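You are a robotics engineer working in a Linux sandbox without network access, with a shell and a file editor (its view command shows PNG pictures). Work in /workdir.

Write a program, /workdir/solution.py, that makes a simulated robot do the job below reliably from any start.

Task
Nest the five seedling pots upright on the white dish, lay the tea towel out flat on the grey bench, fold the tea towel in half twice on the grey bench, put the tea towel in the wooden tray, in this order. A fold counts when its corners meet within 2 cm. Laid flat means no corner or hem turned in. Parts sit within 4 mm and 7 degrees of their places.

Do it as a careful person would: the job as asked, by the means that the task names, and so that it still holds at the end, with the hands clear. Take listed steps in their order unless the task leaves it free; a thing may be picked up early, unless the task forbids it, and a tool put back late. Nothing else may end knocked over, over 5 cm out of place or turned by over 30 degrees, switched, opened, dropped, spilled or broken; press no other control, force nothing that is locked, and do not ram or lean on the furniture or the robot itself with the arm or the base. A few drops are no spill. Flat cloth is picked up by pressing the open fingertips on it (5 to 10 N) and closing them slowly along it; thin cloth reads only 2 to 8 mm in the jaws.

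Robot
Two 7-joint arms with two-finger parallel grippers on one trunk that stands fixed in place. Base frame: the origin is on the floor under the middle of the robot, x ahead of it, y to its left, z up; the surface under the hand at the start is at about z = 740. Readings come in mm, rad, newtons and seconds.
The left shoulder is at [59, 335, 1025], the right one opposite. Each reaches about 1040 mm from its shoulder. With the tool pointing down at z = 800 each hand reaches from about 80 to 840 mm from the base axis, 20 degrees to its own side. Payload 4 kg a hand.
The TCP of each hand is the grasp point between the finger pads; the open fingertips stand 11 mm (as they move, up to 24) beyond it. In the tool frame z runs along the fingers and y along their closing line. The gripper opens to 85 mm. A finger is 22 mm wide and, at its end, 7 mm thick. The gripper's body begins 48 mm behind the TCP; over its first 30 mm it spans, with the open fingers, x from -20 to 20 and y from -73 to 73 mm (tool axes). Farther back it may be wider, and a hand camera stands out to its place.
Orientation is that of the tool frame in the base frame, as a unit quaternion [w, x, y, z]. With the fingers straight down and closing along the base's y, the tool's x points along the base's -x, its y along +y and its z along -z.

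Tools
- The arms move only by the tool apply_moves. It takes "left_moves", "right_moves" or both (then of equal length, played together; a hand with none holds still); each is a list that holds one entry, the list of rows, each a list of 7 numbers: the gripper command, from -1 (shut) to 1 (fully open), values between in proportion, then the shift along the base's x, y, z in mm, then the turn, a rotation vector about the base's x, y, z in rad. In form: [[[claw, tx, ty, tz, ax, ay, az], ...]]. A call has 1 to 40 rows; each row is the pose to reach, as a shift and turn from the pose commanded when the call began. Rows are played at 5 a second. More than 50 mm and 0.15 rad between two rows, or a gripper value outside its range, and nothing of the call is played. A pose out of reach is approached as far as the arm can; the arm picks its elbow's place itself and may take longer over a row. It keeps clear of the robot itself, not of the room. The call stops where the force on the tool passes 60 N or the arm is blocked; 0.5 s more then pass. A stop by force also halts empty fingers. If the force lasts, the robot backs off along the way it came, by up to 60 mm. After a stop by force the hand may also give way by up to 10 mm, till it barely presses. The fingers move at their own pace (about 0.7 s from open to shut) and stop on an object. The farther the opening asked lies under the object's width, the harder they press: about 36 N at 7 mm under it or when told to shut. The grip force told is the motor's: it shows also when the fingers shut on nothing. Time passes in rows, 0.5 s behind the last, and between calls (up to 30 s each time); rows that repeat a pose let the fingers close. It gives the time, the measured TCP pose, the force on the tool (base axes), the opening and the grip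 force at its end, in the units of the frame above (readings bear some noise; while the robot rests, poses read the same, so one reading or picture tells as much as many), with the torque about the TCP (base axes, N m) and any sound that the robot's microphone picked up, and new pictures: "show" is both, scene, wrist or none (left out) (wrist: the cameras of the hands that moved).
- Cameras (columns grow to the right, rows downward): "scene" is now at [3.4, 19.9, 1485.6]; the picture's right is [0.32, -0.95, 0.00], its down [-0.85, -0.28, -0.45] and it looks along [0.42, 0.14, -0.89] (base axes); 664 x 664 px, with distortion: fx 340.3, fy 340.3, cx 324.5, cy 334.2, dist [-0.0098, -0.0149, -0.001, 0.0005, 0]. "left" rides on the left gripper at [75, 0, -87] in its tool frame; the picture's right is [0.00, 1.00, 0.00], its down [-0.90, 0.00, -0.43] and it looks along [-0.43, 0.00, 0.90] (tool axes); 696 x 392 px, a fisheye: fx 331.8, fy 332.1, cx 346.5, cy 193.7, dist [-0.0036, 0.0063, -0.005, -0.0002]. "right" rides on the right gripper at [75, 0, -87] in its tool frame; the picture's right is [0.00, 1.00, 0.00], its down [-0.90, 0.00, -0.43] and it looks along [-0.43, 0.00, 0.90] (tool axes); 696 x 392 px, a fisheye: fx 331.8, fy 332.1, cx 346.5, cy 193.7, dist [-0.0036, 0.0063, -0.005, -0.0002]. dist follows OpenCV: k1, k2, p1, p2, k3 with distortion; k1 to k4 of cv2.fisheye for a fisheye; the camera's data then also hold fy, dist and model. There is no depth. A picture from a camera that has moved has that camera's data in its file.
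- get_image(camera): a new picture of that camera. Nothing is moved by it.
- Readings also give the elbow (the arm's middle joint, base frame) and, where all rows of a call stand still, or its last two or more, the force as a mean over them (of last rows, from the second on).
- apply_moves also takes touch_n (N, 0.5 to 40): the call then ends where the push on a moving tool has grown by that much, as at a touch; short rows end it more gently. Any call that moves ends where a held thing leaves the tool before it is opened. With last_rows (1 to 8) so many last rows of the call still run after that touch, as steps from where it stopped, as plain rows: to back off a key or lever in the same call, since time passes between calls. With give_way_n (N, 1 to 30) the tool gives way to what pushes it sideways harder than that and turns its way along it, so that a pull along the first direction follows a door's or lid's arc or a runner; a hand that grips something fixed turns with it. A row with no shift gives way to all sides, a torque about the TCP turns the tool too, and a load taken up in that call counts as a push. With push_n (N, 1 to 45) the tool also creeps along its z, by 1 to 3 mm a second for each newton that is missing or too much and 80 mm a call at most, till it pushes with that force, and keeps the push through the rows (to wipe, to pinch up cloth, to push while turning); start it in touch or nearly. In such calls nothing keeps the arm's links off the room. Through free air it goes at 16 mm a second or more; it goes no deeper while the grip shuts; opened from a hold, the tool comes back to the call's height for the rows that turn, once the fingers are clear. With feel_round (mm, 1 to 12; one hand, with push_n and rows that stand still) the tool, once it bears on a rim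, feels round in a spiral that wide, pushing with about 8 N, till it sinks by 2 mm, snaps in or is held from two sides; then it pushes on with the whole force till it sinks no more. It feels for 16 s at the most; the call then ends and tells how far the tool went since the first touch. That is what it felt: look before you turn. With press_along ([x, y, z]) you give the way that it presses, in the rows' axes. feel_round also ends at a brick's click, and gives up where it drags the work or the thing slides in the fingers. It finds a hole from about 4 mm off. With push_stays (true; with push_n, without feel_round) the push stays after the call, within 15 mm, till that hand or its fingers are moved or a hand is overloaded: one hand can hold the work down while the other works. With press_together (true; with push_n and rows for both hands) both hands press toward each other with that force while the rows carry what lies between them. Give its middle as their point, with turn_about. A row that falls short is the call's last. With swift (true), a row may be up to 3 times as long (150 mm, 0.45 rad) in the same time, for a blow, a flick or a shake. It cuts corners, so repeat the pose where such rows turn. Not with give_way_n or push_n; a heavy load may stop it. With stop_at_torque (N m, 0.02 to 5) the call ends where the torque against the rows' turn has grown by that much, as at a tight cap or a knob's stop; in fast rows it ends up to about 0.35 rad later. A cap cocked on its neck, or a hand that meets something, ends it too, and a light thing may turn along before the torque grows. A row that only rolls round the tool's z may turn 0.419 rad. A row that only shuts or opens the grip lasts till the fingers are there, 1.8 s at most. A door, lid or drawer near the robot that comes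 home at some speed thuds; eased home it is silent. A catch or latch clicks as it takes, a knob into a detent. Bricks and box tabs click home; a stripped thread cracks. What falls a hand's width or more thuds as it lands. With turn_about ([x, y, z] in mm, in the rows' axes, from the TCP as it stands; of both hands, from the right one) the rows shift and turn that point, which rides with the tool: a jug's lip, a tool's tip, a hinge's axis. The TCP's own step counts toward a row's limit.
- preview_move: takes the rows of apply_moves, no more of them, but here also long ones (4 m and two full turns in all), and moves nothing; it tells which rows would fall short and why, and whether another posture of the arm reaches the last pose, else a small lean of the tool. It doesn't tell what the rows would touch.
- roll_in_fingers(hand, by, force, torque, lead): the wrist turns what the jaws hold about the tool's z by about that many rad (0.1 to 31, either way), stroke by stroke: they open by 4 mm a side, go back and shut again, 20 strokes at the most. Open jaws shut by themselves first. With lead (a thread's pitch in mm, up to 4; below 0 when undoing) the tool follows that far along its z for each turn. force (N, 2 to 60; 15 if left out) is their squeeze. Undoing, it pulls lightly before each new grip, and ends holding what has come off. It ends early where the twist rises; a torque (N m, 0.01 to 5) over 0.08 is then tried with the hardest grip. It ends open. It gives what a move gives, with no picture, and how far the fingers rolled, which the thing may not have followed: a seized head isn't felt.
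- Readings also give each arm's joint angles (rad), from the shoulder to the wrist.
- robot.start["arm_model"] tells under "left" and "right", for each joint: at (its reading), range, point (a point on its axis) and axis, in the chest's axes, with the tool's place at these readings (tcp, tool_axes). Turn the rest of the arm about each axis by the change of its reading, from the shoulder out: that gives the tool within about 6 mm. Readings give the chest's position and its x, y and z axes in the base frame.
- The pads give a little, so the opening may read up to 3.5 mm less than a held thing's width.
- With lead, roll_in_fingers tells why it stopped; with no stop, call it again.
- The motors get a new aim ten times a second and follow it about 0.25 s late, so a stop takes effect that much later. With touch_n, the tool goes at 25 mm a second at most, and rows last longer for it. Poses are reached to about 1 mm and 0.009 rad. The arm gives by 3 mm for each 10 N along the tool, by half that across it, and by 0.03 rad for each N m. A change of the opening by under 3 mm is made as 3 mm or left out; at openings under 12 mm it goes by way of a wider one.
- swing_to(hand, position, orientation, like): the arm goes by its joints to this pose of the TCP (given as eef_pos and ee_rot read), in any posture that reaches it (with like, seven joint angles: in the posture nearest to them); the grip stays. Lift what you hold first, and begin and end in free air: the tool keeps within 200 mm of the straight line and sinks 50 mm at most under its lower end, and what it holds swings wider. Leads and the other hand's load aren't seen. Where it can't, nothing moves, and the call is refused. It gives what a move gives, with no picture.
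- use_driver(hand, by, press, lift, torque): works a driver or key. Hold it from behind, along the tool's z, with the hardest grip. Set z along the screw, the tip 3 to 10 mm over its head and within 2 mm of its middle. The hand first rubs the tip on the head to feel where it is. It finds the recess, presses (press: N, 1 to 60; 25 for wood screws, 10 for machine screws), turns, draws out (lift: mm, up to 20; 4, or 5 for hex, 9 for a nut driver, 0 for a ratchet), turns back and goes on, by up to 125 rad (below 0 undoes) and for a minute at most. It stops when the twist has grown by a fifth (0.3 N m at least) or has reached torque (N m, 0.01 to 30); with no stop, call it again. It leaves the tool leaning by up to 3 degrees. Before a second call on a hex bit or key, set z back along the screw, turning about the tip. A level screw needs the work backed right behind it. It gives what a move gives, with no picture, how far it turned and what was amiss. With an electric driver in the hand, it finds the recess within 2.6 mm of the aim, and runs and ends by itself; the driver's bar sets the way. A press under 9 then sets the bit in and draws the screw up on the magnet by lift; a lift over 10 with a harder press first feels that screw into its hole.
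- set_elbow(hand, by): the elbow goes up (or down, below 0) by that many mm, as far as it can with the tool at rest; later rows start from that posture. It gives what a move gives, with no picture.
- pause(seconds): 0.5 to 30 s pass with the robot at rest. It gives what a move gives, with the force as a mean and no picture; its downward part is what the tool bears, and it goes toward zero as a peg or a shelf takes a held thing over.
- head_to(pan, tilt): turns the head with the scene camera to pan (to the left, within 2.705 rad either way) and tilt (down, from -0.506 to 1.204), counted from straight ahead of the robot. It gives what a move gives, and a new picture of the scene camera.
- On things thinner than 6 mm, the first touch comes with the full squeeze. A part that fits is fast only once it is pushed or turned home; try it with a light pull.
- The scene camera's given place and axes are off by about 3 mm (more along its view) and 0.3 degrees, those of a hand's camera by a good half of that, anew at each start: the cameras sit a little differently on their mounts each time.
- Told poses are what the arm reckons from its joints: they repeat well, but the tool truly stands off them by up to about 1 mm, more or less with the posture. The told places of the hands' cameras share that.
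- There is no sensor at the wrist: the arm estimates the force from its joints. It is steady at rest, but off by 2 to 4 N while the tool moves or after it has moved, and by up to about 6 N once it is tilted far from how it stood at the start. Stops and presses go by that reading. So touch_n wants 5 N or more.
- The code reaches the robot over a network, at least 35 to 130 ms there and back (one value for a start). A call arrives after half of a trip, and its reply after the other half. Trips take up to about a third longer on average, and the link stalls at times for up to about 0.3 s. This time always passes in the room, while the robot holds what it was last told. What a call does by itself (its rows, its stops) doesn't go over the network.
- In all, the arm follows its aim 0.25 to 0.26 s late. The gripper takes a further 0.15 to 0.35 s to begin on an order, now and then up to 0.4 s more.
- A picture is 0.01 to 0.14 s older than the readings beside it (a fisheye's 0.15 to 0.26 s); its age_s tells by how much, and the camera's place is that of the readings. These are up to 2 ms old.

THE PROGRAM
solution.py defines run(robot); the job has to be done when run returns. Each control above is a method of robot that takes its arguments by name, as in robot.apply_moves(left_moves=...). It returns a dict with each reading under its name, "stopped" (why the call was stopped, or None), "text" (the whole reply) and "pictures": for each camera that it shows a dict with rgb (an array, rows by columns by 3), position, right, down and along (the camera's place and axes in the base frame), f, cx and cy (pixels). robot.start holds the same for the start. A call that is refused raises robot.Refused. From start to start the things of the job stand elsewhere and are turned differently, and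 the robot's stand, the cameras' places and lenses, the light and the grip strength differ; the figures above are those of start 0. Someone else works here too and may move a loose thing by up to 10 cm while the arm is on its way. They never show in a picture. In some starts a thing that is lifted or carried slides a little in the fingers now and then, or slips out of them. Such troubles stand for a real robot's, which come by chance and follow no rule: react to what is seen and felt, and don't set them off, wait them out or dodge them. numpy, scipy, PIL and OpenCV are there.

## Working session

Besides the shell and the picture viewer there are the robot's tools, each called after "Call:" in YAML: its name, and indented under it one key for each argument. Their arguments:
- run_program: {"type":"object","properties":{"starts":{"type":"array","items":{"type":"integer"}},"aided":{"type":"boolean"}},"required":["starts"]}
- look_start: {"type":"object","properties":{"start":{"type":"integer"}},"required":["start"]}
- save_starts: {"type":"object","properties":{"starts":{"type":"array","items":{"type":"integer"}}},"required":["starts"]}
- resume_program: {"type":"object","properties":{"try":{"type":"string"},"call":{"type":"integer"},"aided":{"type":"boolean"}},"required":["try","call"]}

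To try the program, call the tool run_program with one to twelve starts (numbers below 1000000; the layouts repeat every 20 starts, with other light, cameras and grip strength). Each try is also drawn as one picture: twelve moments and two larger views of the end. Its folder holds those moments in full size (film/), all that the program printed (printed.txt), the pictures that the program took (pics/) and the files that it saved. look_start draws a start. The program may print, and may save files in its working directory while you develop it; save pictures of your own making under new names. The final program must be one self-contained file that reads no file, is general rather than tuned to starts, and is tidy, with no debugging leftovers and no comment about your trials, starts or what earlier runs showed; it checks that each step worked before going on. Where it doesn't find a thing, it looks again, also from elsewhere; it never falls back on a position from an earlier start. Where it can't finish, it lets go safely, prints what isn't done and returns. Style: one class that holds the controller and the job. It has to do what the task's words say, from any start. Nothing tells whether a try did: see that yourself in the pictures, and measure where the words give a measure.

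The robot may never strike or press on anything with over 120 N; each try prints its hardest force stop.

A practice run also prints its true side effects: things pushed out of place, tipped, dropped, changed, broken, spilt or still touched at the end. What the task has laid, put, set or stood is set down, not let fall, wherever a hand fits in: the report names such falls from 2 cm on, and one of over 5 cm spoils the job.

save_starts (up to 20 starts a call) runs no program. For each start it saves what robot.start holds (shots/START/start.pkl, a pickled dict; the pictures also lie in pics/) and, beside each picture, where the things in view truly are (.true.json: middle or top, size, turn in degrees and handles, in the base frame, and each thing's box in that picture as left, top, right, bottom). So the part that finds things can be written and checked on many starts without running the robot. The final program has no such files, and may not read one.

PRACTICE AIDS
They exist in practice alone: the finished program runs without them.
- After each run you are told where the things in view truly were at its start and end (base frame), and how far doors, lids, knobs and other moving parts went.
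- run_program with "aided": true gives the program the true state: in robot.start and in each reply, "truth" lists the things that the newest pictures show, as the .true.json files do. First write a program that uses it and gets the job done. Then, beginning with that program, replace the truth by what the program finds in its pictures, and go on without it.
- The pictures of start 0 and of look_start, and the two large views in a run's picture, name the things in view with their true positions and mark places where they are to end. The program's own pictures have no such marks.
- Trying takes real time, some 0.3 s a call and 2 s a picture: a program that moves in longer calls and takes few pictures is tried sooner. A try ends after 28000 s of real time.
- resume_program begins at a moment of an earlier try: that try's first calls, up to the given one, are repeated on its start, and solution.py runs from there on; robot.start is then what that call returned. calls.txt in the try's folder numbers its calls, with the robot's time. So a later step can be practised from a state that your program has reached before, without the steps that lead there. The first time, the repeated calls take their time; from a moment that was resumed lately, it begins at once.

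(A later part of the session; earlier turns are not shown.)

```bash
cd /workdir; sed -n 420,800p dev/main.py
```

```text
        moves = {}
        for hand in rows[0]:
            start, facing = tool_frame(rows[0][hand])
            lines = []
            for row in rows[1:]:
                tcp, turn = tool_frame(row[hand])
                claw = np.clip(row[hand][4].real / 42.5 - 1, -1, 1)
                lines.append([float(x) for x in (claw, *(tcp - start), *(turn * facing.inv()).as_rotvec())])
            moves[hand + "_moves"] = [lines]
        try:
            self.now = self.robot.apply_moves(**moves, **options)
        except self.robot.Refused as refusal:
            raise Trouble(f"a move was refused: {refusal}") from refusal
        for hand, last in rows[-1].items():
            self.gap[hand] = last[4].real
            self.yaw[hand] = (self.yaw[hand] + last[2].real) / 2
        if "left the tool" in (self.now["stopped"] or ""):
            raise Trouble("what the hand held slipped out")
        return not self.now["stopped"]

    def miss(self, goals):
        return max(np.hypot(*abs(self.state(hand) - goal)[:2]) for hand, goal in goals.items())

    def go(self, hand, *way, **options):
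        return self.move({hand: way}, **options)

    def travel(self, ways, **options):
        """A move that nothing should stop."""
        if not self.move(ways, **options):
            raise Trouble(self.now["stopped"])

    def look(self, camera):
        return with_layers(self.robot.get_image(camera=camera)["pictures"][camera])

    def lean_for(self, hand, at, z, toward, lean=0):
        """Adds to a lean the least in one direction with which a hand reaches a place."""
        for angle in sorted(np.arange(-10, 20) * 0.05, key=abs):
            total = lean + angle * toward
            wrist = at - WRIST * np.sin(abs(total)) * unit(total) - SHOULDER[hand]
            if 262 < np.hypot(abs(wrist), z + WRIST * np.cos(abs(total)) - SHOULDER_Z) < 700:
                return total
        raise Trouble("a place is out of reach")

    def over(self, hand, at, z, yaw, gap=np.nan, lean=0):
        """A pose whose closing line stays level, leaning as far as the reach needs."""
        return pose(at, z, yaw, self.lean_for(hand, at, z, heading(yaw), lean), gap)

    def reaching(self, hand, at, z, yaw, lean):
        """A pose that leans further, in line with the arm, where the reach needs it."""
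        return pose(at, z, yaw, self.lean_for(hand, at, z, unit(at - SHOULDER[hand]), lean))

    def rise(self, hand, z):
        return pose(z=max(z, self.height(hand)))

    def twisted(self, hand):
        joints = self.now[hand + "_joint angles"]
        return joints[1] < -0.15 or abs(joints[2]) > 1.1

    def unwind(self, hand):
        """Turns a nearly upright upper arm back about its own axis; the hand stays where it is."""
        joints = self.now[hand + "_joint angles"]
        if abs(joints[2]) > 0.4:
            like = [float(np.angle(heading(joints[0] - joints[2]))), abs(joints[1]), 0.0, *joints[3:]]
            with suppress(self.robot.Refused):
                self.now = self.robot.swing_to(hand=hand, position=self.now[hand + "_eef_pos"],
                                               orientation=self.now[hand + "_ee_rot"], like=like)

    def park(self, *hands):
        for hand in filter(self.twisted, hands):
            self.go(hand, self.rise(hand, 930), pose(370 + 440j * SIDE[hand], 1040, -1.2 * SIDE[hand], 0, 85))
            self.unwind(hand)
        self.travel({hand: [self.rise(hand, 930), pose(450 + 560j * SIDE[hand], 1000, -1.2 * SIDE[hand], 0, 85)]
                     for hand in hands})

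    def locate_tray(self):
        for pan, nod in ((0.1, 1.0), (-0.25, 1.1), (0.4, 0.9)):
            self.now = self.robot.head_to(pan=pan, tilt=nod)
            self.tray = find_tray(self.look("scene"))
            if self.tray:
                return
        for at in (450 - 250j, 450 + 0j):
            self.travel({"right": [self.over("right", at, 1080, INWARD["right"], 85)]}, hold=1)
            self.tray = find_tray(self.look("right"))
            self.park("right")
            if self.tray:
                return
        raise Trouble("the tray does not show")

    # The pots

    def stack_top(self, count):
        return BENCH + DISH_FLOOR + POT_HEIGHT + POT_PITCH * (count - 1)

    def rim(self, pic, layer, guess, z, radius, spread):
        """Fits a rim in a picture of the left hand, allowing for how its camera sits."""
        centre, z, share = fit_rim(pic, layer, guess, z, radius, spread)
        return centre - self.skew * heading(self.yaw["left"]), z, share

    def overview(self, around):
        self.travel({"left": [self.rise("left", 900), self.over("left", around - 20j, 1050, -np.pi / 2, 85)]}, hold=1)
        return self.look("left")

    def locate_dish(self):
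        """Finds the dish from two opposite sides, which also shows how far off the camera sits."""
        self.now = self.robot.head_to(pan=0.25, tilt=1.0)
        pots = find_pots(self.look("scene"), BENCH + POT_HEIGHT)
        around = np.mean(pots) if pots else 450 + 450j
        for shift in (80, 100 - 120j, 100 + 120j, -60):
            pic = self.overview(around + shift)
            self.dish, score = find_dish(pic, around, 300)
            if score > 0.7:
                break
        else:
            raise Trouble("the dish does not show")
        self.edge = find_edge(pic, camera_place(pic))
        self.skew, seen = 0, []
        for yaw in (-np.pi / 2, np.pi / 2):
            self.travel({"left": [pose(self.dish - 50 * heading(yaw), 850, yaw, 0)]}, hold=2)
            pic = self.look("left")
            self.dish, _ = find_dish(pic, self.dish, 110)
            seen.append(self.rim(pic, "light", self.dish, BENCH + DISH_HEIGHT, DISH_RADIUS, 2.6)[0])
        if abs(seen[1] - seen[0]) < 12:
            self.dish, self.skew = np.mean(seen), (seen[1] - seen[0]) / 2j

    def locate_stack(self, pic):
        """Follows the dish if it has been moved, and counts the pots on it by the height of the top rim."""
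        if self.nested:
            top = self.stack_top(self.nested)
            fits = [self.rim(pic, "red", pot, top, POT_RADIUS, 2.2) for pot in find_pots(pic, top) if abs(pot - self.dish) < 110]
            fits = [fit for fit in fits if fit[2] > 0.6 and fit[1] < self.height("left") - 10]
            if not fits:
                raise Trouble("the stack does not show")
            centre, z, _ = min(fits, key=lambda fit: abs(fit[0] - self.dish) + 3 * abs(fit[1] - top))
            self.nested = int(np.clip(round((z - self.stack_top(0)) / POT_PITCH), 1, POTS))
        else:
            centre, score = find_dish(pic, self.dish, 110)
            if score < 0.6:
                raise Trouble("the dish does not show")
            centre = self.rim(pic, "light", centre, BENCH + DISH_HEIGHT, DISH_RADIUS, 2.6)[0]
        if abs(centre - self.dish) > 6:
            self.dish = centre

    def loose_pots(self, pic):
        pots = [pot for pot in find_pots(pic, BENCH + POT_HEIGHT) if abs(pot - self.dish) > 55]
        return sorted(pots, key=lambda pot: abs(pot - self.dish))

    def nest_pots(self):
        self.locate_dish()
        pots = []
        for attempt in range(4 * POTS):
            try:
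                if self.nested == POTS:
                    self.travel({"left": [pose(self.dish - 55 * heading(self.yaw["left"]), self.stack_top(POTS) + 50)]}, hold=1)
                    self.locate_stack(self.look("left"))
                    if self.nested == POTS:
                        return
                if not pots:
                    pots = self.loose_pots(self.overview(self.dish - 70 + 50j + (attempt > 0) * 110 * heading(attempt)))
                if pots:
                    self.set_pot(self.take_pot(pots.pop(0), pots))
            except Trouble as trouble:
                print("Trying a pot again:", trouble)
                pots = []
        raise Trouble("not all pots could be nested")

    def take_pot(self, pot, others):
        others = np.array([*others, self.dish])

        def room(yaw):
            fingers = pot + heading(yaw) * np.array([11 + 48j, -11 + 48j, 11 - 48j, -11 - 48j])
            return min(abs(fingers[:, None] - others).min(), POT_RADIUS + 22) - abs(yaw)

        yaw = max(np.linspace(-np.pi / 2, np.pi / 2, 13), key=room)
        rim = BENCH + POT_HEIGHT
        clear = max(rim, self.stack_top(self.nested)) + 25
        self.travel({"left": [self.rise("left", clear), self.over("left", pot, clear, yaw, 74), pose(z=rim + 35)]}, hold=1)
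        pic = self.look("left")
        near = [seen for seen in find_pots(pic, rim) if abs(seen - pot) < 25]
        if not near:
            raise Trouble("the pot has moved")
        pot, z, share = self.rim(pic, "red", near[0], rim, POT_RADIUS, 1.8)
        if share < 0.6 or abs(z - rim) > 12:
            self.stand_up(pic, near[0], others)
            raise Trouble("the pot was not upright")
        self.travel({"left": [self.over("left", pot, rim + 8, yaw)]})
        self.go("left", pose(pot, rim - 17), step=5, touch_n=8)
        if self.height("left") < rim - 12:
            self.go("left", pose(gap=52))
        if not self.has_pot():
            self.go("left", pose(gap=74))
            raise Trouble("the pot was missed")
        return yaw

    def stand_up(self, pic, pot, others):
        """Takes a lying pot by its collar with the hand leaning, and tips it upright onto a free spot."""
        collar, mouth, share = fit_lying_pot(pic, pot)
        if share < 0.94:
            return
        clear = self.stack_top(POTS) + 40
        mouth = (mouth + 2.3) % (2 * np.pi) - 2.3

        def grip(at, z, yaw, lean, beyond):
            return pose(at + beyond * np.sin(lean) * heading(yaw), z - beyond * np.cos(lean), yaw, lean * heading(yaw))

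        z, lean = BENCH + LYING_COLLAR, -0.4
        self.travel({"left": [pose(z=clear), pose(collar, clear, mouth, 0, 78), grip(collar, z, mouth, lean, -45)]})
        self.go("left", grip(collar, z, mouth, lean, 12), step=5, touch_n=10)
        self.go("left", pose(gap=52))
        if not self.has_pot():
            self.go("left", pose(gap=78))
            return
        spots = (self.dish + grid(-230, -30, 40, 170, 10.0)).ravel()
        spots = spots[abs(spots + 300j - SHOULDER["left"]) < 680]
        spot = spots[abs(spots[:, None] - others).min(1).argmax()]
        z, yaw = BENCH + POT_HEIGHT - 8.5, -np.pi / 2
        self.travel({"left": [pose(z=clear), grip(spot, clear + 12, yaw, lean, 12),
                              grip(spot, clear, yaw, lean + LYING_TILT, 12), grip(spot, z + 15, yaw, lean + LYING_TILT, 12)]})
        self.go("left", pose(z=self.height("left") - 18), step=3, touch_n=5)
        self.go("left", pose(gap=76))
        self.travel({"left": [grip(spot, z, yaw, lean + LYING_TILT, -50), pose(z=clear)]}, step=25)

    def has_pot(self):
        return 54.5 < self.opening("left") < 62

    def set_pot(self, yaw):
        carry = max(self.stack_top(self.nested), BENCH + POT_HEIGHT) + POT_HEIGHT - 3
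        self.travel({"left": [pose(z=carry), pose(self.dish - 55 * heading(yaw), carry, yaw, 0)]}, hold=1)
        self.locate_stack(self.look("left"))
        if not self.has_pot():
            raise Trouble("the pot slipped out")
        seat = self.stack_top(self.nested + 1) - 17
        self.travel({"left": [pose(self.dish, carry, yaw, 0)]})
        self.go("left", pose(self.dish, seat - 4, yaw, 0), step=5, touch_n=5)
        self.go("left", pose(gap=72))
        self.travel({"left": [pose(z=seat + 45)]})
        self.nested += 1

    # Holding cloth

    def press(self, spots, gap, push=9.0, layers=1):
        """Presses the fingertips on the cloth; spots holds a place, a yaw and a lean for each hand."""
        touch = np.interp(gap, [0, 30, 45, 60, 85], [1.5, 1, -0.5, -3.7, -12]) + BENCH + 2.5 * layers
        self.travel({hand: [self.over(hand, at, touch + z, yaw, gap, lean) for z in (45, 5)]
                     for hand, (at, yaw, lean) in spots.items()})
        self.bear_down(spots, push)

    def bear_down(self, hands, push):
        for _ in range(4):
            self.move({hand: [pose()] for hand in hands}, hold=2, push_n=push)
            if all(self.now[hand + "_contact_force"][2] > push - 3 for hand in hands):
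                return

    def shut_slowly(self, gap, push, side):
        """Closes the pressed fingers of both hands, while the fingers on one side stay put."""
        gaps = [*np.arange(gap - 3.5, 12, -3.5), 0]
        self.move({hand: [pose(self.place(hand) + side * (gap - now) / 2, gap=now) for now in gaps] for hand in HANDS},
                  hold=3, push_n=push)

    def pinch(self, spots, gap, push=9.0, layers=1):
        self.press(spots, gap, push, layers)
        self.move({hand: [pose(gap=0)] for hand in spots}, push_n=push)

    def holds(self, hand):
        return self.opening(hand) > 1.1

    def carry(self, ways, **options):
        self.travel(ways, **options)
        if not all(map(self.holds, ways)):
            raise Trouble("the towel slipped out")

    def pair(self, middle, half, z, lean=0, slope=0, shy=0):
        """Poses of both hands side by side, their cameras toward each other; the left one may shy from the pots."""
        step, rise = 1j * half * np.cos(slope), half * np.sin(slope)
        return [self.reaching("left", middle + step, z + rise, INWARD["left"], lean + 1j * shy),
                self.reaching("right", middle - step, z - rise, INWARD["right"], lean)]

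    def carry_pairs(self, pairs, **options):
        self.carry(dict(zip(HANDS, zip(*pairs))), **options)

    # Laying the towel flat

    def grab_heap(self, hand):
        cells = grid(self.edge, 760, -450, 700, 3.0)
        spots = cells[sample(self.look("scene"), "blue", level(BENCH + 20)(cells)) > 0.5]
        at = spots[abs(spots - spots.mean()).argmin()]
        yaw = INWARD[hand] / 2
        self.travel({hand: [self.over(hand, at, 950, yaw, 60), self.over(hand, at, 830, yaw)]})
        self.go(hand, pose(z=BENCH - 8), step=5, touch_n=5)
        self.move({hand: [pose(gap=0)]}, push_n=7)
        self.lift(hand)

    def lift(self, hand):
        self.carry({hand: [pose(z=950), pose(z=1150, lean=0.7 * unit(self.place(hand) - SHOULDER[hand]))]}, step=35)

    def hoist(self, holder, at, z):
        high = heading(-1.2 * SIDE[holder])
        self.carry({holder: [pose(at, z, np.angle(high), 1.5 * high)]}, step=35)
        self.unwind(holder)

    def find_tip(self, holder, facing):
        """Lowers the hanging towel in steps before the other hand's camera, till its lowest tip is located."""
        taker = OTHER[holder]
        self.hoist(holder, FOOT, 1610)
        self.travel({taker: [pose(FOOT - 170 * facing, 935, np.angle(facing), 1.58 * facing, 85)]}, hold=8)
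        pic = self.look(taker)
        plane, cells = upright(FOOT, 1j * facing), grid(-180, 180, 850, 1050, 1.5)
        outlines, heights = [], []
        for z in range(1570, 1000, -40):
            self.carry({holder: [pose(FOOT, z)]}, step=20, hold=2)
            before, pic = pic, self.look(taker)
            outlines.append(hanging_outline(before, pic, plane, cells))
            heights.append(self.height(holder))
            tip = lowest_tip(outlines[-3:], heights[-3:], pic["position"], plane, cells) if len(heights) > 2 else None
            if tip is not None and 890 < tip[2] < 1030:
                return complex(*tip[:2]), tip[2]
            if outlines[-1].min() < 865:
                break
        return None

    def take_lowest(self, holder):
        """Hangs the towel from one hand and takes its lowest corner with the other; gives the length between."""
        taker = OTHER[holder]
        for bearing in (1.3, 1.5, 1.2, 1.4):
            facing = heading(-bearing * SIDE[taker])
            tip = self.find_tip(holder, facing)
            if tip is None:
                continue
            at, z = tip[0], tip[1] + 21
            self.travel({taker: [pose(at - 90 * facing, z), pose(at + 22 * facing, z)]}, step=30)
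            self.go(taker, pose(gap=0))
            if self.holds(taker):
                self.go(holder, pose(z=min(self.height(holder) + 110, 1615)), step=5, touch_n=5)
                length = np.hypot(abs(self.place(holder) - self.place(taker)), self.height(holder) - self.height(taker))
                self.carry({holder: [pose(z=self.height(holder) - 15)], taker: [pose()]})
                return length
            self.go(taker, pose(gap=85))
            self.travel({taker: [pose(at - 120 * facing)]})
        raise Trouble("the towel's lowest corner could not be taken")

    def hand_over(self, holder, length):
        """Brings the lower hand over the upper one, which lets go where the towel falls clear of the bench."""
        taker, side = OTHER[holder], 1j * SIDE[holder]
        low, high = self.height(taker), 1420
        self.carry({holder: [pose(FOOT + 100 * side, low + 0.8 * length), pose(z=high - 0.45 * length)],
                    taker: [pose(FOOT - 60 * side, low + 0.1 * length), pose(z=high)]}, step=35)
        self.go(holder, pose(gap=85))
        self.travel({holder: [pose(FOOT + 200 * side)]})
        if self.twisted(holder):
            self.park(holder)

    def take_diagonal(self):
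        """Passes the towel from hand to hand till they hold opposite corners; gives the length between."""
        holder = "left"
        self.grab_heap(holder)
        for turn in range(5):
            length = self.take_lowest(holder)
            if turn and length > 558 - 12 * turn or turn == 4:
                return length
            self.hand_over(holder, length)
            holder = OTHER[holder]

    def lay_diagonal(self, length, free):
        """Lays the towel down from two opposite corners, so that the other two stick out; one hand lets go.

        Gives the places where the corners that share a hem with the left and the right one are expected.
        """
        half = length / 2 - 12
        y = 1j * (min(self.dish.imag + 5, {"left": 560, "right": 360}[free]) - half)

        def both(x, z, left, right):
            return [self.reaching("left", x + y + 1j * half, z, -1.1, -1j * left),
                    self.reaching("right", x + y - 1j * half, z, np.pi / 2, 1j * right)]

        self.carry_pairs([both(540, 1130, 0.2, 0.4)], step=35, hold=2)
        self.carry_pairs([both(590, 1090, 0.2, 0.4), both(460, 1000, 0.2, 0.3), both(350, 900, 0.3, 0.2),
                          both(260, 800, 0.35, 0)], step=28)
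        peaks = {hand: self.place(hand) + 150 - 178j * SIDE[hand] for hand in HANDS}
        self.go(free, pose(z=785))
        self.go(free, pose(gap=60))
        self.travel({free: [pose(self.place(free) + 50j * SIDE[free], 850), pose(z=930, gap=0)]})
        return peaks
```

```bash
cd /workdir; sed -n 800,1102p dev/main.py
```

```text
        return peaks

    def pinch_peak(self, hand, peaks):
        """Pinches one of the corners that stick out; False where none of them shows."""
        self.travel({hand: [self.reaching(hand, peaks[OTHER[hand]] + 10, 950, SIDE[hand] * (PEAK - 1.5 * np.pi), 0)]}, hold=1)
        pic, found = self.look(hand), {}
        for name, guess in peaks.items():
            with suppress(Trouble):
                found[-SIDE[name]] = find_corner(pic, guess, -SIDE[name], -SIDE[name] * PEAK + np.arange(-6, 7) * 0.08, 100, 0.84)
        if not found:
            return False
        way = max(found, key=lambda way: (found[way].out, way * self.PREFER))
        corner, axis, *_ = found[way]
        self.pinch({hand: (corner + axis * (TAIL + 26j * way), np.angle(-axis) - way * np.pi / 2, 0)}, 2 * TAIL + 5)
        return self.holds(hand)

    def take_peak(self, hand, length, wanted):
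        """Exchanges a hand's grip on the hanging towel for a neat one, on one of the wanted corners."""
        keeper = OTHER[hand]
        for attempt in range(4):
            if attempt:
                self.withdraw(hand)
                self.lift(keeper)
                length = self.take_lowest(keeper)
            peaks = self.lay_diagonal(length, hand)
            if self.pinch_peak(hand, {name: peaks[name] for name in wanted}):
                return
        raise Trouble("no corner of the towel sticks out")

    def room(self):
        """From where to where the bench is free between tray and dish."""
        centre, axis, length, width = self.tray
        return centre.imag + abs(axis.imag) * length / 2 + abs(axis.real) * width / 2, self.dish.imag - DISH_RADIUS

    def lane(self):
        return 1j * (np.mean(self.room()) - 5)

    def hang(self):
        """Lifts the towel by two corners of a hem and draws that hem straight; gives half the hands' distance."""
        y = self.lane()
        self.carry({hand: [pose(z=self.height(hand) + 90)] for hand in HANDS}, step=30)
        self.carry_pairs([self.pair(450 + y - 20j, 125, 1030, 0.1), self.pair(540 + y, 125, 1290, 1.0)], step=35)
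        wide = self.pair(540 + y, 175, 1290, 1.0)
        self.move({hand: [end] for hand, end in zip(HANDS, wide)}, step=5, touch_n=5)
        return abs(self.place("left") - self.place("right")) / 2 - 5

    def spread(self):
        """Lays the hanging towel down toward the robot, its free hem trailing."""
        half, y = self.hang(), self.lane()
        self.carry_pairs([self.pair(730 + y, half, 1290, 1.25)], step=22, hold=3)
        way = [(720, 1225, 1.2), (615, 1168, 0.9), (450, 1030, 0.4), (310, 870, 0), (self.edge + 25, 765, 0)]
        self.carry_pairs([self.pair(x + y, half, z, lean) for x, z, lean in way], step=22)
        self.move({hand: [pose(gap=60)] for hand in HANDS})
        self.travel({hand: [pose(self.place(hand) - 10, 790), pose(z=850)] for hand in HANDS}, step=20)
        if any(map(self.twisted, HANDS)):
            self.park(*HANDS)

    def slide(self, starts, middle):
        """Slides the towel under the shut fingertips, till they are side by side about a middle."""
        self.press({hand: (starts[hand], 0, 0) for hand in HANDS}, 0, push=6)
        half = abs(starts["left"] - starts["right"]) / 2 + 1
        goals = {hand: middle + 1j * SIDE[hand] * half for hand in HANDS}
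        self.move({hand: [pose(at, lean=self.lean_for(hand, at, BENCH, unit(at - SHOULDER[hand])))] for hand, at in goals.items()},
                  step=10, push_n=6)
        self.travel({hand: [pose(z=800)] for hand in HANDS}, step=20)

    def view_sides(self, x, z):
        """Pictures of the towel's two long edges, each with the place where that edge is expected."""
        places = {hand: x + self.lane() + 135j * SIDE[hand] for hand in HANDS}
        self.travel({hand: [self.rise(hand, 890), self.over(hand, at, z, INWARD[hand], 85)] for hand, at in places.items()}, hold=1)
        return {hand: (self.look(hand), at) for hand, at in places.items()}

    def smooth(self):
        """Lets the near hem fall open over the bench's edge, then draws the towel back by its far hem."""
        y = self.lane()
        self.slide({hand: self.edge + 145 + y + 105j * SIDE[hand] for hand in HANDS}, self.edge + 25 + y)
        starts, out = {}, {}
        for hand, (pic, guess) in self.view_sides(self.edge + 310, 900).items():
            with suppress(Trouble):
                corner, axis, _, out[hand] = find_corner(pic, guess, SIDE[hand], np.pi + np.arange(-6, 7) * 0.07, 120)
                starts[hand] = corner + axis * (18 + 62j * SIDE[hand])
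        if not starts:
            raise Trouble("the towel's far hem does not show")
        if len(starts) < 2 or not side_by_side(starts["left"], starts["right"], WIDTH - 124):
            hand = max(starts, key=lambda hand: (out[hand], SIDE[hand] * (starts[hand] - y).imag))
            starts[hand] += 20j * SIDE[hand]
            starts[OTHER[hand]] = starts[hand] - 175j * SIDE[hand]
            y += 40j * SIDE[hand]
        self.slide(starts, self.edge + 30 + LENGTH - 18 + y)

    def find_hems(self):
        """The corners of the far hem (1) and of the near one (-1), where both of them show about a width apart."""
        views, hems = self.view_sides(self.edge + 22 + LENGTH / 2, 960), {}
        for way in (1, -1):
            with suppress(Trouble):
                hem = {hand: find_corner(pic, middle + way * 220, way * SIDE[hand], np.angle(-way) + np.arange(-7, 8) * 0.06, 100)
                       for hand, (pic, middle) in views.items()}
                if side_by_side(hem["left"].at, hem["right"].at, WIDTH):
                    hems[way] = hem
        return hems

    def pinch_hem(self, hems):
        """Pinches the sounder hem at both corners."""
        if not hems:
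            raise Trouble("both hems of the towel are out of shape")
        way = max(hems, key=lambda way: (soundness(hems[way]), way))
        self.pinch({hand: (corner.at + corner.axis * (TAIL + 28j * way * SIDE[hand]), INWARD[hand] + np.angle(-way * corner.axis), 0)
                    for hand, corner in hems[way].items()}, 2 * TAIL + 5)

    def flatten(self):
        self.take_peak("left", self.take_diagonal(), HANDS)
        self.withdraw("right")
        self.lift("left")
        self.take_peak("right", self.take_lowest("left"), ["left"])
        for turn in range(4):
            self.spread()
            self.smooth()
            hems = self.find_hems()
            if lies_flat(hems):
                return hems
            if turn < 3:
                self.pinch_hem(hems)
        raise Trouble("the towel does not lie flat")

    # Folding

    def fold_once(self, hems):
        """Lifts the towel by the middles of its long edges and lays it down doubled; gives the crease's middle."""
        far, near = ({hand: corner.at for hand, corner in hems[way].items()} for way in (1, -1))
        axis = unit(sum(far.values()) - sum(near.values()))
        middle = np.mean([*far.values(), *near.values()])
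        half = abs(far["left"] + near["left"] - far["right"] - near["right"]) / 4 - 22
        shy = np.clip((95 + middle.imag + half - self.dish.imag) / 130, 0, 0.3)
        self.pinch({hand: (middle + 1j * SIDE[hand] * half * axis, INWARD[hand] + np.angle(axis), 1j * axis * shy * (hand == "left"))
                    for hand in HANDS}, 50)
        low, high = self.room()
        y = 1j * min(max(230, low + WIDTH / 2 + 15), high - WIDTH / 2 - 18)
        self.carry({hand: [pose(z=BENCH + 100)] for hand in HANDS}, step=20)
        self.carry_pairs([self.pair(at, half, z, shy=shy) for at, z in ((middle, 1010), (540 + y, 1050))], step=25)
        self.carry_pairs([self.pair(540 + y, half, 1050, slope=slope, shy=shy) for slope in SWAY], step=25, hold=2)
        self.carry_pairs([self.pair(690 + y, half, 990, 0.6, shy=shy)], step=25, hold=3)
        way = [(660, 970, 0.6), (570, 952, 0.5), (470, 920, 0.3), (330, 770, 0.1), (305, 750, 0.1)]
        self.carry_pairs([self.pair(x + y, half, z, lean, shy=shy) for x, z, lean in way], step=20)
        self.move({hand: [pose(gap=40)] for hand in HANDS})
        self.travel({hand: [pose(self.place(hand) - 10, 790), pose(z=850)] for hand in HANDS}, step=25)
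        return 290 + y

    def check(self, good, complaint):
        if not good:
            raise Trouble(complaint)

    def survey_half(self, crease, white):
        """Checks the first fold; gives the places for both hands on the line midway between the long edges."""
        self.travel({hand: [self.rise(hand, 900), self.over(hand, crease + 150 + 205j * SIDE[hand], 915, INWARD[hand], 85)]
                     for hand in HANDS}, hold=1)
        reach = {}
        for hand in HANDS:
            pic, side = self.look(hand), SIDE[hand]
            edge = crease + 0.5j * side * WIDTH
            first = edge + FOLDED_LENGTH - HEM[white]
            window = (-30, 200, *sorted((-30 * side, 70 * side)))
            end, _, quality = find_stripes(pic, level(BENCH + 5), 5, side * WIDTH, window, first - 85 - 20j * side, 24,
                                           np.pi + np.arange(-3, 4) * 0.04)
            self.check(quality > 0.7 and abs((end - first).real) < 7, "the first fold is not in the middle")
            reach[hand] = stripe_reach(pic, BENCH + 4, edge, 1, 1j * side)
        self.check(abs(reach["left"] + reach["right"] - 7).max() < 12, "the corners of the first fold do not meet")
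        near, far = 0.5j * (reach["left"] - reach["right"])
        return {"left": crease + FOLDED_LENGTH - 28 + far, "right": crease + 24 + near}

    def in_line(self, middle, half, z, axis, lean=0):
        """Poses of both hands on a line that points away from the robot, the left hand farther off.

        The right hand does not lean back under the left arm.
        """
        leans = {"left": 1j * lean - 0.1, "right": 1j * max(lean, 0) + 0.1}
        return [self.reaching(hand, middle + SIDE[hand] * half * axis, z, np.angle(axis), axis * leans[hand]) for hand in HANDS]

    def enter_line(self, places, axis, gap, lean=0):
        """Brings the hands over two places, one behind the other; gives the spots at which to press."""
        self.travel({"right": [self.rise("right", 900), pose(places["right"] - 220j + 20, 900, np.angle(axis), 0.1 * axis, gap)],
                     "left": [self.rise("left", 900), pose(places["left"] + 20 * axis, 900, np.angle(axis), -0.1 * axis, gap)]})
        return {hand: (at, np.angle(axis), axis * (1j * lean - 0.1 * SIDE[hand])) for hand, at in places.items()}

    def leave_line(self, way):
        """Lifts the open hands off the cloth and takes the right one out of the left one's way."""
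        self.travel({hand: [pose(self.place(hand) + way, 800), pose(z=890)] for hand in HANDS}, step=25)
        self.travel({"right": [pose(self.place("right") - 180j + 20, 900, lean=0)]})

    RIDGE, LEAN2, LEAN3, PREFER = 25, 1.0, -1.0, -1

    def pinch_ridge(self, spots):
        """The right hand raises both layers at the crease, so that the left one finds a ridge in both."""
        self.pinch({"right": spots["right"]}, 44, layers=2)
        self.carry({"right": [pose(z=BENCH + 5 + self.RIDGE)]}, step=10)
        self.pinch({"left": spots["left"]}, 44, layers=2)

    def fold_again(self, places):
        """Lifts the doubled towel by its middle line and lays it down to the right; gives its middle."""
        middle, span = (places["left"] + places["right"]) / 2, places["left"] - places["right"]
        axis, half = unit(span), abs(span) / 2
        self.pinch_ridge(self.enter_line(places, axis, 44))
        lean = self.LEAN2
        self.carry_pairs([self.in_line(middle, half, 790, axis), self.in_line(middle + 10j, half, 870, axis, 0.45 * lean),
                          self.in_line(middle + 40j, half, 930, 1, 0.8 * lean)], step=20, hold=2)
        self.carry_pairs([self.in_line(middle + 145j, half, 915, 1, lean)], step=20, hold=3)
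        way = [(120, 895, lean), (55, 880, lean), (0, 855, 0.85 * lean), (-80, 775, 0.5), (-100, 756, 0.4)]
        self.carry_pairs([self.in_line(middle + 1j * y, half, z, 1, lean) for y, z, lean in way], step=16)
        self.move({hand: [pose(gap=36)] for hand in HANDS})
        self.leave_line(-25j)
        return middle - 30j

    def survey_quarter(self, hand, middle, axis, white, z):
        """Checks the twice folded towel; gives its middle, its long axis and its width."""
        side = 1j * axis * SIDE[hand]
        self.travel({hand: [self.rise(hand, 900), self.over(hand, middle + 30 * axis - 5 * side, 950, np.angle(-side), 85, -0.25 * side)]},
                    hold=1)
        pic = self.look(hand)
        window = (-30, 225, -20, FOLDED_WIDTH + 20)
        guess = middle + axis * (FOLDED_LENGTH / 2 - HEM[white] - 97.5)
        end, back, quality = find_stripes(pic, level(z), 5, FOLDED_WIDTH, window, guess, 45, np.angle(-axis) + np.arange(-4, 5) * 0.05)
        self.check(quality > 0.65, "the towel's top layer is out of shape")
        axis = -back
        start = end + back * (FOLDED_LENGTH - HEM[white] + 0.5j * FOLDED_WIDTH)
        left, right = (stripe_reach(pic, z - 4, start + 0.5j * way * FOLDED_WIDTH * axis, axis, 1j * way * axis) for way in (1, -1))
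        self.check(abs(left + right - 2).max() < 12, "the corners of the second fold do not meet")
        near, far = start - 1j * axis * (FOLDED_WIDTH / 2 + right) + axis * np.array([30, FOLDED_LENGTH - 55])
        axis = unit(far - near)
        return near + axis * (FOLDED_LENGTH / 2 - 30), axis

    def stow(self, crease, axis):
        """Takes the folded towel up by its crease and lays it in the tray.

        One finger of each hand holds the cloth down, and the other sweeps the crease up to it.
        """
        gap, push, half = 64, 8, 96
        at = crease + 1j * axis * (gap - 9)
        self.press(self.enter_line({hand: at + axis * (half * SIDE[hand] - 0.5j * gap) for hand in HANDS}, axis, gap, 0.07), gap, push, 2)
        self.shut_slowly(gap, push, 1j * axis)
        centre, along, *_ = self.tray
        lean = self.LEAN3
        self.carry_pairs([self.in_line(at + 1j * axis * y, half, z, axis) for y, z in ((10, 780), (50, 860), (0, 915))]
                         + [self.in_line(centre + 100j * along, half, 915, along, 0.4 * lean),
                            self.in_line(centre + 97j * along, half, 900, along, lean)], step=20, hold=3)
        way = [(93, 872, lean), (62, 845, lean), (25, 812, 0.9 * lean), (-18, 775, 0.5 * lean), (-42, 757, 0.1 * lean)]
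        self.carry_pairs([self.in_line(centre + 1j * along * y, half, z, along, lean) for y, z, lean in way], step=12, hold=2)
        self.move({hand: [pose(self.place(hand) - 0.5j * along * gap, gap=gap) for gap in (14, 24, 34, 44, 54)] for hand in HANDS}, hold=3)
        self.leave_line(0)
        self.travel({"left": [pose(self.place("left") + 250j + 30, 930)]})
        self.park("left")

    # The whole job

    def let_go(self):
        """Sets down whatever cloth is held and takes the hands clear."""
        self.now = self.robot.pause(seconds=0.5)
        holding = [hand for hand in HANDS if self.gap[hand] < 1 and self.holds(hand) and self.height(hand) > BENCH + 60]
        holder = max(holding, key=self.height, default=None)
        others = sorted(set(HANDS) - {holder}, key=lambda hand: -SIDE[hand] * self.place(hand).imag)
        with suppress(Trouble):
            self.move({hand: [pose(gap=70)] for hand in others})
        for hand in others:
            self.withdraw(hand)
        if holder:
            with suppress(Trouble):
                y, yaw = self.lane(), INWARD[holder] / 2
                self.hoist(holder, FOOT, max(self.height(holder), 1400))
                self.travel({holder: [pose(FOOT + y), self.reaching(holder, 520 + y, 1150, yaw, 0.6 * heading(yaw)),
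                                      self.over(holder, 480 + y, 950, yaw), self.over(holder, 400 + y, 785, yaw)]}, step=30)
            self.withdraw(holder)

    def withdraw(self, hand):
        for _ in range(3):
            with suppress(Trouble):
                self.go(hand, pose(gap=85))
                return self.park(hand)

    def fold_and_stow(self):
        hems = self.flatten()
        white = hems[1]["left"].white
        middle = self.fold_again(self.survey_half(self.fold_once(hems), white))
        self.stow(*self.survey_quarter("left", middle, 1, white, BENCH + 11))
        self.survey_quarter("right", *self.tray[:2], white, BENCH + 17)

    def handle_towel(self):
        self.locate_tray()
        for _ in range(8):
            try:
                return self.fold_and_stow()
            except Trouble as trouble:
                print("Starting the towel again:", trouble)
                self.let_go()
        raise Trouble("the towel could not be folded")

    def work(self):
        self.park(*HANDS)
        self.nest_pots()
        self.park("left")
        self.handle_towel()
        self.park(*HANDS)


def run(robot):
    Job(robot).work()
```

```bash
cd /workdir; cat dev/wrap.py dev/x9.py dev/build.py dev/seq.sh
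```

```text
# ---------------------------------------------------------------- development harness
import inspect, json, pickle, time, traceback

LAYOUTS = @LAYOUTS@
T0 = time.time()
LOG = open("log.txt", "w")


def rnd(v):
    if isinstance(v, (tuple, list)):
        return "(" + ", ".join(rnd(x) for x in v) + ")"
    if isinstance(v, np.ndarray):
        return rnd(v.tolist()) if v.ndim else rnd(v.item())
    if isinstance(v, complex):
        return f"{v.real:.1f}{v.imag:+.1f}j" if abs(v) > 1.01 or v == 0 else f"<{np.degrees(np.angle(v)):.1f}"
    if isinstance(v, (float, np.floating)):
        return f"{v:.2f}" if abs(v) < 10 else f"{v:.1f}"
    return str(v)[:60]


def log(*a):
    print(*a, file=LOG, flush=True)


def traced(f):
    def g(*a, **k):
        out = f(*a, **k)
        log("     ", f.__name__, "->", rnd(out))
        return out
    return g


for _n in @TRACED@:
    if _n in globals():
        globals()[_n] = traced(globals()[_n])


def where():
    skip = ("where", "play", "move", "go", "travel", "carry", "carry_pairs", "look", "g", "<dictcomp>", "<listcomp>", "<genexpr>", "overview", "pinch", "<lambda>", "press", "press_in_line")
    f = inspect.currentframe()
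    while f.f_code.co_name in skip:
        f = f.f_back
    return f"{f.f_code.co_name}_{f.f_lineno}"


class Counter:
    def __init__(self, robot):
        self.robot, self.start, self.Refused, self.n = robot, robot.start, robot.Refused, 0

    def __getattr__(self, name):
        def call(**k):
            self.n += 1
            return getattr(self.robot, name)(**k)
        return call


def staged(name):
    def g(self, *a):
        log(f"== {name}{rnd(a)[:40]} after call {self.robot.n}")
        return getattr(Job, name)(self, *a)
    return g


class Dev(Job):
    def __init__(self, robot):
        super().__init__(Counter(robot))
        self.layout = LAYOUTS[min(LAYOUTS, key=lambda k: abs(np.array(k) - robot.start["left_eef_pos"][:2]).sum())]
        self.shots, self.calls, self.truth = 0, 0, []

    def play(self, rows, options):
        try:
            ok = super().play(rows, options)
        except Trouble as t:
            log("TROUBLE", where(), t, self.now.get("stopped"))
            raise
        s = self.now
        log(f"{s['time_s']:.0f}s/{time.time()-T0:.0f} {where()}", *[
            f"| {h[0]} {rnd(self.place(h))} z{self.height(h):.1f} F{s[h+'_contact_force']} gap {s[h+'_finger_gap']} gf {s[h+'_finger_force']:.0f}"
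            + (f" MISS {self.miss({h: rows[-1][h]}):.0f}" if self.miss({h: rows[-1][h]}) > 8 and not options else "")
            for h in rows[0]], ("STOP " + s["stopped"][:90]) if s["stopped"] else "")
        return ok

    def look(self, camera):
        r = self.robot.get_image(camera=camera)
        pic = r["pictures"][camera]
        self.shots += 1
        self.truth = r.get("truth") or []
        name = f"s{self.shots:03d}_{where()}_{camera}"
        keep = {k: v for k, v in self.now.items() if k not in ("pictures", "text", "arm_model", "truth")}
        pickle.dump({"pic": pic, "truth": self.truth, "state": keep}, open(name + ".pkl", "wb"))
        t = [t for t in self.truth if t["name"] == "tea towel"]
        if t:
            self.own = np.array(t[0]["own_corners"])
        log("   ", name, *([np.array(t[0]["own_corners"]).astype(int).tolist(), "open", t[0].get("lies_open")] if t and "pot" not in name else []))
        return with_layers(pic)

@EXTRA@

for _n in @STAGES@:
    if hasattr(Job, _n) and _n not in vars(Dev):
        setattr(Dev, _n, staged(_n))
RESUME = @RESUME@


def run(robot):
    job = Dev(robot)
    try:
        key = min(RESUME, key=lambda k: abs(np.array(k) - [*robot.start["left_eef_pos"], *robot.start["right_eef_pos"]]).sum()) if RESUME and robot.start["time_s"] > 0 else None
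        if key:
            name, args, state, job.robot.n = pickle.loads(RESUME[key])
            vars(job).update(state)
            log("resumed at", name, job.robot.n, "time", robot.start["time_s"])
            job.resumed(name, args)
        else:
            job.work()
    except Exception:
        log(traceback.format_exc())
        print(traceback.format_exc()[-300:])
        job.look("scene")
    ORDER = [0, 2, 3, 4, 9, 10, 12, 13, 14, 17, 1, 8, 5, 11, 15, 19, 6, 7, 16, 18]
    index = property(lambda s: s.ORDER.index(s.layout))
    RIDGE = property(lambda s: (15, 35)[s.index % 2])
    PREFER = property(lambda s: (1, -1)[s.index // 2 % 2])
    LEAN2 = 1.0
    LEAN3 = -1.0
    restarts = 0
    watch = False

    def c(self):
        return self.own[:, 0] + 1j * self.own[:, 1]

    def nest_pots(self):
        self.locate_dish()

    def check(self, good, complaint):
        f = __import__("sys")._getframe(1).f_locals
        log("CHECK", good, complaint, *[f"{k} {rnd(list(f[k].values()) if isinstance(f[k], dict) else f[k])}" for k in ("quality", "end", "first", "reach", "left", "right") if k in f])

    def carry_pairs(self, pairs, **options):
        Job.carry_pairs(self, pairs, **options)
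        if self.watch:
            self.look("scene")
            if len(getattr(self, "order", ())):
                log("HANG", self.own[self.order].astype(int).tolist())

    def let_go(self):
        log("== let_go", traceback.format_exc().splitlines()[-1])
        self.restarts += 1
        self.watch, self.order = False, []
        Job.let_go(self)
        if self.restarts >= 3 or self.now["time_s"] > 300:
            raise RuntimeError("enough")

    def fold_once(self, hems):
        log("== fold_once")
        self.watch = True
        return Job.fold_once(self, hems)

    def survey_half(self, crease, white):
        log("== survey_half")
        self.travel({hand: [self.rise(hand, 880), self.reaching(hand, crease + 235 + 235j * SIDE[hand], 880 if hand == "left" else 820, INWARD[hand], -0.5j * SIDE[hand])] for hand in HANDS}, hold=1)
        self.look("left"), self.look("right")
        places = Job.survey_half(self, crease, white)
        c = self.c()
        top, bottom = (sorted(c[k], key=lambda p: p.imag) for k in (([1, 2], [0, 3]) if white else ([0, 3], [1, 2])))
        log("RES1 white", white, rnd(np.array(top) - bottom), "top", rnd(top), "pinch off", rnd(places["left"].imag - c.imag.mean()))
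        order = [int(np.flatnonzero(c == p)[0]) for p in (top[1], bottom[1], bottom[0], top[0])]
        self.order = order
        return places

    def pinch_ridge(self, spots):
        self.look("left")
        before = self.c()[self.order]
        self.pinch({"right": spots["right"]}, 44, layers=2)
        self.carry({"right": [pose(z=BENCH + 5 + self.RIDGE)]}, step=10)
        at, yaw, lean = spots["left"]
        self.travel({"left": [self.over("left", at, 790, yaw, 44, lean)]}, hold=1)
        self.look("left")
        log("SHUT0", self.RIDGE, self.opening("right"), "moved", rnd(self.c()[self.order] - before))
        self.press({"left": spots["left"]}, 44, 9.0, 2)
        self.look("left")
        self.move({"left": [pose(gap=0)]}, push_n=9.0)
        self.look("left")
        log("SHUT1", self.RIDGE, self.opening("left"), "moved", rnd(self.c()[self.order] - before))

    def shut_slowly(self, gap, push, side):
        self.look("left")
        before = self.c()[self.order]
        Job.shut_slowly(self, gap, push, side)
        self.look("left"), self.look("right")
        log("SHUT", gap, push, self.opening("left"), self.opening("right"), "moved", rnd((self.c()[self.order] - before).imag))

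    def survey_quarter(self, hand, middle, axis, white, z):
        log("== survey_quarter", hand)
        side = 1j * axis * SIDE[hand]
        for dx in (170, -50):
            self.travel({hand: [self.rise(hand, 900), self.over(hand, middle + dx * axis + 20 * side, 915, np.angle(-side), 85)]}, hold=1)
            self.look(hand)
        out = Job.survey_quarter(self, hand, middle, axis, white, z)
        c = self.c()[self.order]
        log("RES2" if hand == "left" else "RES3", self.RIDGE, self.LEAN2, "spread", rnd(abs(c[:, None] - c).max()), rnd((c - c[0]) / axis), "z", self.own[self.order, 2],
            "corner", rnd((c[0] - middle) / axis), "crease", rnd((out[0] - middle) / axis), rnd(out[1] / axis))
        return out
import sys,pickle
# build.py extra.py [stage files...]
L={tuple(pickle.load(open(f'/workdir/shots/{s}/start.pkl','rb'))['left_eef_pos'][:2]):s for s in range(20)}
extra=open('/workdir/dev/'+sys.argv[1]).read() if len(sys.argv)>1 else ''
R={}
for f in sys.argv[2:]:
    b=open(f,'rb').read(); R[pickle.loads(b)[2]['key']]=b
w=open('/workdir/dev/wrap.py').read().replace('@LAYOUTS@',repr(L)).replace('@EXTRA@',extra).replace('@RESUME@',repr(R))
w=w.replace('@TRACED@',repr(['fit_lying_pot','find_stripes','find_corner','lowest_tip','find_edge','find_tray']))
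w=w.replace('@STAGES@',repr(['nest_pots','grab_heap','take_lowest','lay_diagonal','pinch_peak','spread','smooth','find_hems','pinch_hem','fold_once','fold_again','stow','let_go']))
src=open('/workdir/dev/main.py').read()+w
compile(src,'s','exec'); open('/workdir/solution.py','w').write(src)
for d in "$@"; do echo "${d#runs/}: $(grep -E '^==' $d/log.txt | sed -E 's/== //; s/ after call.*//; s/take_lowest\((.).*/T\1/; s/lay_diagonal\(([0-9]+)[^,]*(, (.))?.*/D\1\3/; s/pinch_peak.*/P/; s/grab_heap.*/G/; s/spread.*/S/; s/smooth.*//; s/find_hems.*//; s/pinch_hem.*/H/; s/let_go.*Trouble:(.*)/[\1]/; s/let_go.*/[]/; s/fold_once.*/F1/; s/fold_again.*/F2/; s/stow.*/ST/; s/survey.*//; s/nest_pots.*/N/' | tr '\n' ' ' | tr -s ' ')"; done
```

```bash
cd /workdir; cat dev/ortho.py; cat dev/both.py; cat dev/t_white.py; ls runs/021_start53/ | head -100
```

```text
"""ortho.py out cols x0 x1 y0 y1 px files... : top view (x up, y left) with true corners"""
import sys,pickle,os; sys.path.insert(0,'dev')
import numpy as np, cv2
from main import *
out,cols=sys.argv[1],int(sys.argv[2]); x0,x1,y0,y1,px=map(float,sys.argv[3:8])
ims=[]
for f in sys.argv[8:]:
    d=pickle.load(open(f,'rb')); pic=dict(d['pic']); pic['c']=pic['rgb'].astype(np.float32)
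    cells=grid(x0,x1,y0,y1,px)[::-1,::-1]
    im=np.nan_to_num(sample(pic,'c',level(742)(cells))).astype(np.uint8)[:,:,::-1].copy()
    for t in d['truth']:
        if t['name']=='tea towel':
            for k,c in enumerate(t['own_corners']):
                p=(int((y1-c[1])/px),int((x1-c[0])/px)); cv2.circle(im,p,3,(0,0,255),-1); cv2.putText(im,f"{k}:{c[2]:.0f}",(p[0]+4,p[1]-4),0,0.4,(0,0,200),1)
    cv2.putText(im,'/'.join(f.split('/')[-2:])[4:-4],(4,14),0,0.42,(0,160,0),1); ims.append(im)
while len(ims)%cols: ims.append(ims[0]*0)
cv2.imwrite(out,np.vstack([np.hstack(ims[i:i+cols]) for i in range(0,len(ims),cols)]))
"""both.py out cols x0 x1 px stage-regex runs... : merged top view of the left+right pictures that follow each stage mark"""
import sys,pickle,os,re; sys.path.insert(0,'dev')
import numpy as np, cv2
from main import *
out,cols=sys.argv[1],int(sys.argv[2]); x0,x1,px=map(float,sys.argv[3:6]); rx=sys.argv[6]
ims=[]
for run in sys.argv[7:]:
    L=open(run+'/log.txt').read().splitlines()
    for i,l in enumerate(L):
        if re.match('== '+rx,l):
            names=[]
            for m in L[i+1:]:
                if m.startswith('=='): break
                k=re.match(r'\s+(s\d+_\w+_(left|right))',m)
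                if k: names.append(k[1])
            if len(names)<2: continue
            ds=[pickle.load(open(f'{run}/{n}.pkl','rb')) for n in names[:2]]
            yc=np.mean([d['pic']['position'][1] for d in ds])
            y0,y1=yc-220,yc+220
            cells=grid(x0,x1,y0,y1,px)[::-1,::-1]
            v=[]
            for d in ds:
                pic=dict(d['pic']); pic['c']=pic['rgb'].astype(np.float32)
                v.append(np.nan_to_num(sample(pic,'c',level(742)(cells))))
            im=np.clip(np.where((cells.imag>yc)[...,None],v[0],v[1])*1.15,0,255).astype(np.uint8)[:,:,::-1].copy()
            for t in ds[0]['truth']:
                if t['name']=='tea towel':
                    for k,c in enumerate(t['own_corners']):
                        p=(int((y1-c[1])/px),int((x1-c[0])/px)); cv2.circle(im,p,2,(0,0,255),-1)
            cv2.putText(im,run.split('start')[1]+' '+names[0][:4],(4,14),0,0.5,(0,120,0),2); ims.append(im)
while len(ims)%cols: ims.append(ims[0]*0)
cv2.imwrite(out,np.vstack([np.hstack(ims[i:i+cols]) for i in range(0,len(ims),cols)]))
print(len(ims))
"""Collects corner crops with truth, for judging the white/blue test."""
import sys,glob,pickle,os; sys.path.insert(0,'dev')
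import numpy as np, cv2
from main import *
from multiprocessing import Pool
def one(f):
    d=pickle.load(open(f,'rb')); t=[t for t in d['truth'] if t['name']=='tea towel']
    if not t: return []
    c=np.array(t[0]['own_corners']); cc=c[:,0]+1j*c[:,1]
    pic=with_layers(d['pic']); hand='left' if f.endswith('left.pkl') else 'right'; out=[]
    for k in range(4):
        mate={0:3,3:0,1:2,2:1}[k]; opp={0:1,1:0,3:2,2:3}[k]
        if (cc[k].imag>cc[mate].imag)!=(hand=='left') or c[k,2]>750: continue
        if abs(abs(cc[k]-cc[opp])-492)>25 or abs(abs(cc[k]-cc[mate])-344)>20: continue
        ax=unit(cc[opp]-cc[k]); side=int(np.sign(((cc[mate]-cc[k])/ax).imag)); white=k in(1,2)
        u,v=project(pic,level(742)(np.array([cc[k]-50*ax])))
        if not(10<u[0]<686 and 10<v[0]<382): continue
        window = (-51, 60, *sorted((-30 * side, 70 * side)))
        end,axis,q=find_stripes(pic,level(742),2,side*WIDTH,window,cc[k]+ax*(HEM[white]+5+20j*side),15,np.angle(ax)+np.arange(-2,3)*.06)
        if q<0.7: continue
        tip=end-axis*HEM[True]; cells=grid(-25,110,-25,100,1.0); P=level(742)(tip+axis*(cells.real+1j*side*cells.imag))
        out.append(dict(f=f,k=k,white=white,tip=tip,got=tuple(map(bool,white_corner(pic,tip,axis,side))),err=(cc[k]-tip)/axis,
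            **{l:sample(pic,l,P) for l in('light','red','yellow','blue','colour')}))
    return out
if __name__=='__main__':
    fs=sorted(f for f in glob.glob('runs/0*/s*_view_sides_*.pkl'))
    with Pool(8) as p: R=sum(p.map(one,fs),[])
    pickle.dump(R,open('/tmp/white.pkl','wb'))
    from collections import Counter
    print(len(fs),Counter((r['white'],r['got']) for r in R))
    for r in R:
        if r['white']!=r['got'][0] or r['white'] and not r['got'][1]: print(r['f'],r['k'],r['white'],r['got'],np.round(r['tip']),np.round(r['err']))
calls.txt
film
film.png
log.txt
pics
printed.txt
s001_locate_dish_525_scene.pkl
s002_locate_dish_528_left.pkl
s003_locate_dish_538_left.pkl
s004_locate_dish_538_left.pkl
s005_locate_tray_497_scene.pkl
s006_grab_heap_703_scene.pkl
s007_find_tip_724_right.pkl
s008_find_tip_729_right.pkl
s009_find_tip_729_right.pkl
s010_find_tip_729_right.pkl
s011_find_tip_729_right.pkl
s012_find_tip_729_right.pkl
s013_find_tip_729_right.pkl
s014_find_tip_729_right.pkl
s015_find_tip_729_right.pkl
s016_find_tip_729_right.pkl
s017_find_tip_729_right.pkl
s018_find_tip_729_right.pkl
s019_find_tip_724_left.pkl
s020_find_tip_729_left.pkl
s021_find_tip_729_left.pkl
s022_find_tip_729_left.pkl
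s023_find_tip_729_left.pkl
s024_find_tip_724_right.pkl
s025_find_tip_729_right.pkl
s026_find_tip_729_right.pkl
s027_find_tip_729_right.pkl
s028_find_tip_729_right.pkl
s029_find_tip_729_right.pkl
s030_find_tip_729_right.pkl
s031_find_tip_724_right.pkl
s032_find_tip_729_right.pkl
s033_find_tip_729_right.pkl
s034_find_tip_729_right.pkl
s035_find_tip_729_right.pkl
s036_find_tip_729_right.pkl
s037_find_tip_729_right.pkl
s038_find_tip_724_right.pkl
s039_find_tip_729_right.pkl
s040_find_tip_729_right.pkl
s041_find_tip_729_right.pkl
s042_find_tip_729_right.pkl
s043_pinch_peak_805_left.pkl
s044_find_tip_724_right.pkl
s045_find_tip_729_right.pkl
s046_find_tip_729_right.pkl
s047_find_tip_729_right.pkl
s048_find_tip_729_right.pkl
s049_find_tip_724_right.pkl
s050_find_tip_729_right.pkl
s051_find_tip_729_right.pkl
s052_find_tip_729_right.pkl
s053_pinch_peak_805_right.pkl
s054_view_sides_870_left.pkl
s055_view_sides_870_right.pkl
s056_view_sides_870_left.pkl
s057_view_sides_870_right.pkl
s058_fold_once_938_scene.pkl
s059_fold_once_939_scene.pkl
s060_fold_once_940_scene.pkl
s061_fold_once_942_scene.pkl
s062_survey_half_1243_left.pkl
s063_survey_half_1243_right.pkl
s064_survey_half_957_left.pkl
s065_survey_half_957_right.pkl
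s066_pinch_ridge_1253_left.pkl
s067_pinch_ridge_1259_left.pkl
s068_pinch_ridge_1262_left.pkl
s069_pinch_ridge_1264_left.pkl
s070_fold_again_1002_scene.pkl
s071_fold_again_1004_scene.pkl
s072_fold_again_1006_scene.pkl
s073_survey_quarter_1279_left.pkl
s074_survey_quarter_1279_left.pkl
s075_survey_quarter_1016_left.pkl
s076_shut_slowly_1268_left.pkl
s077_shut_slowly_1271_left.pkl
s078_shut_slowly_1271_right.pkl
s079_stow_1040_scene.pkl
s080_stow_1044_scene.pkl
s081_survey_quarter_1279_right.pkl
s082_survey_quarter_1279_right.pkl
s083_survey_quarter_1016_right.pkl
solution.py
```

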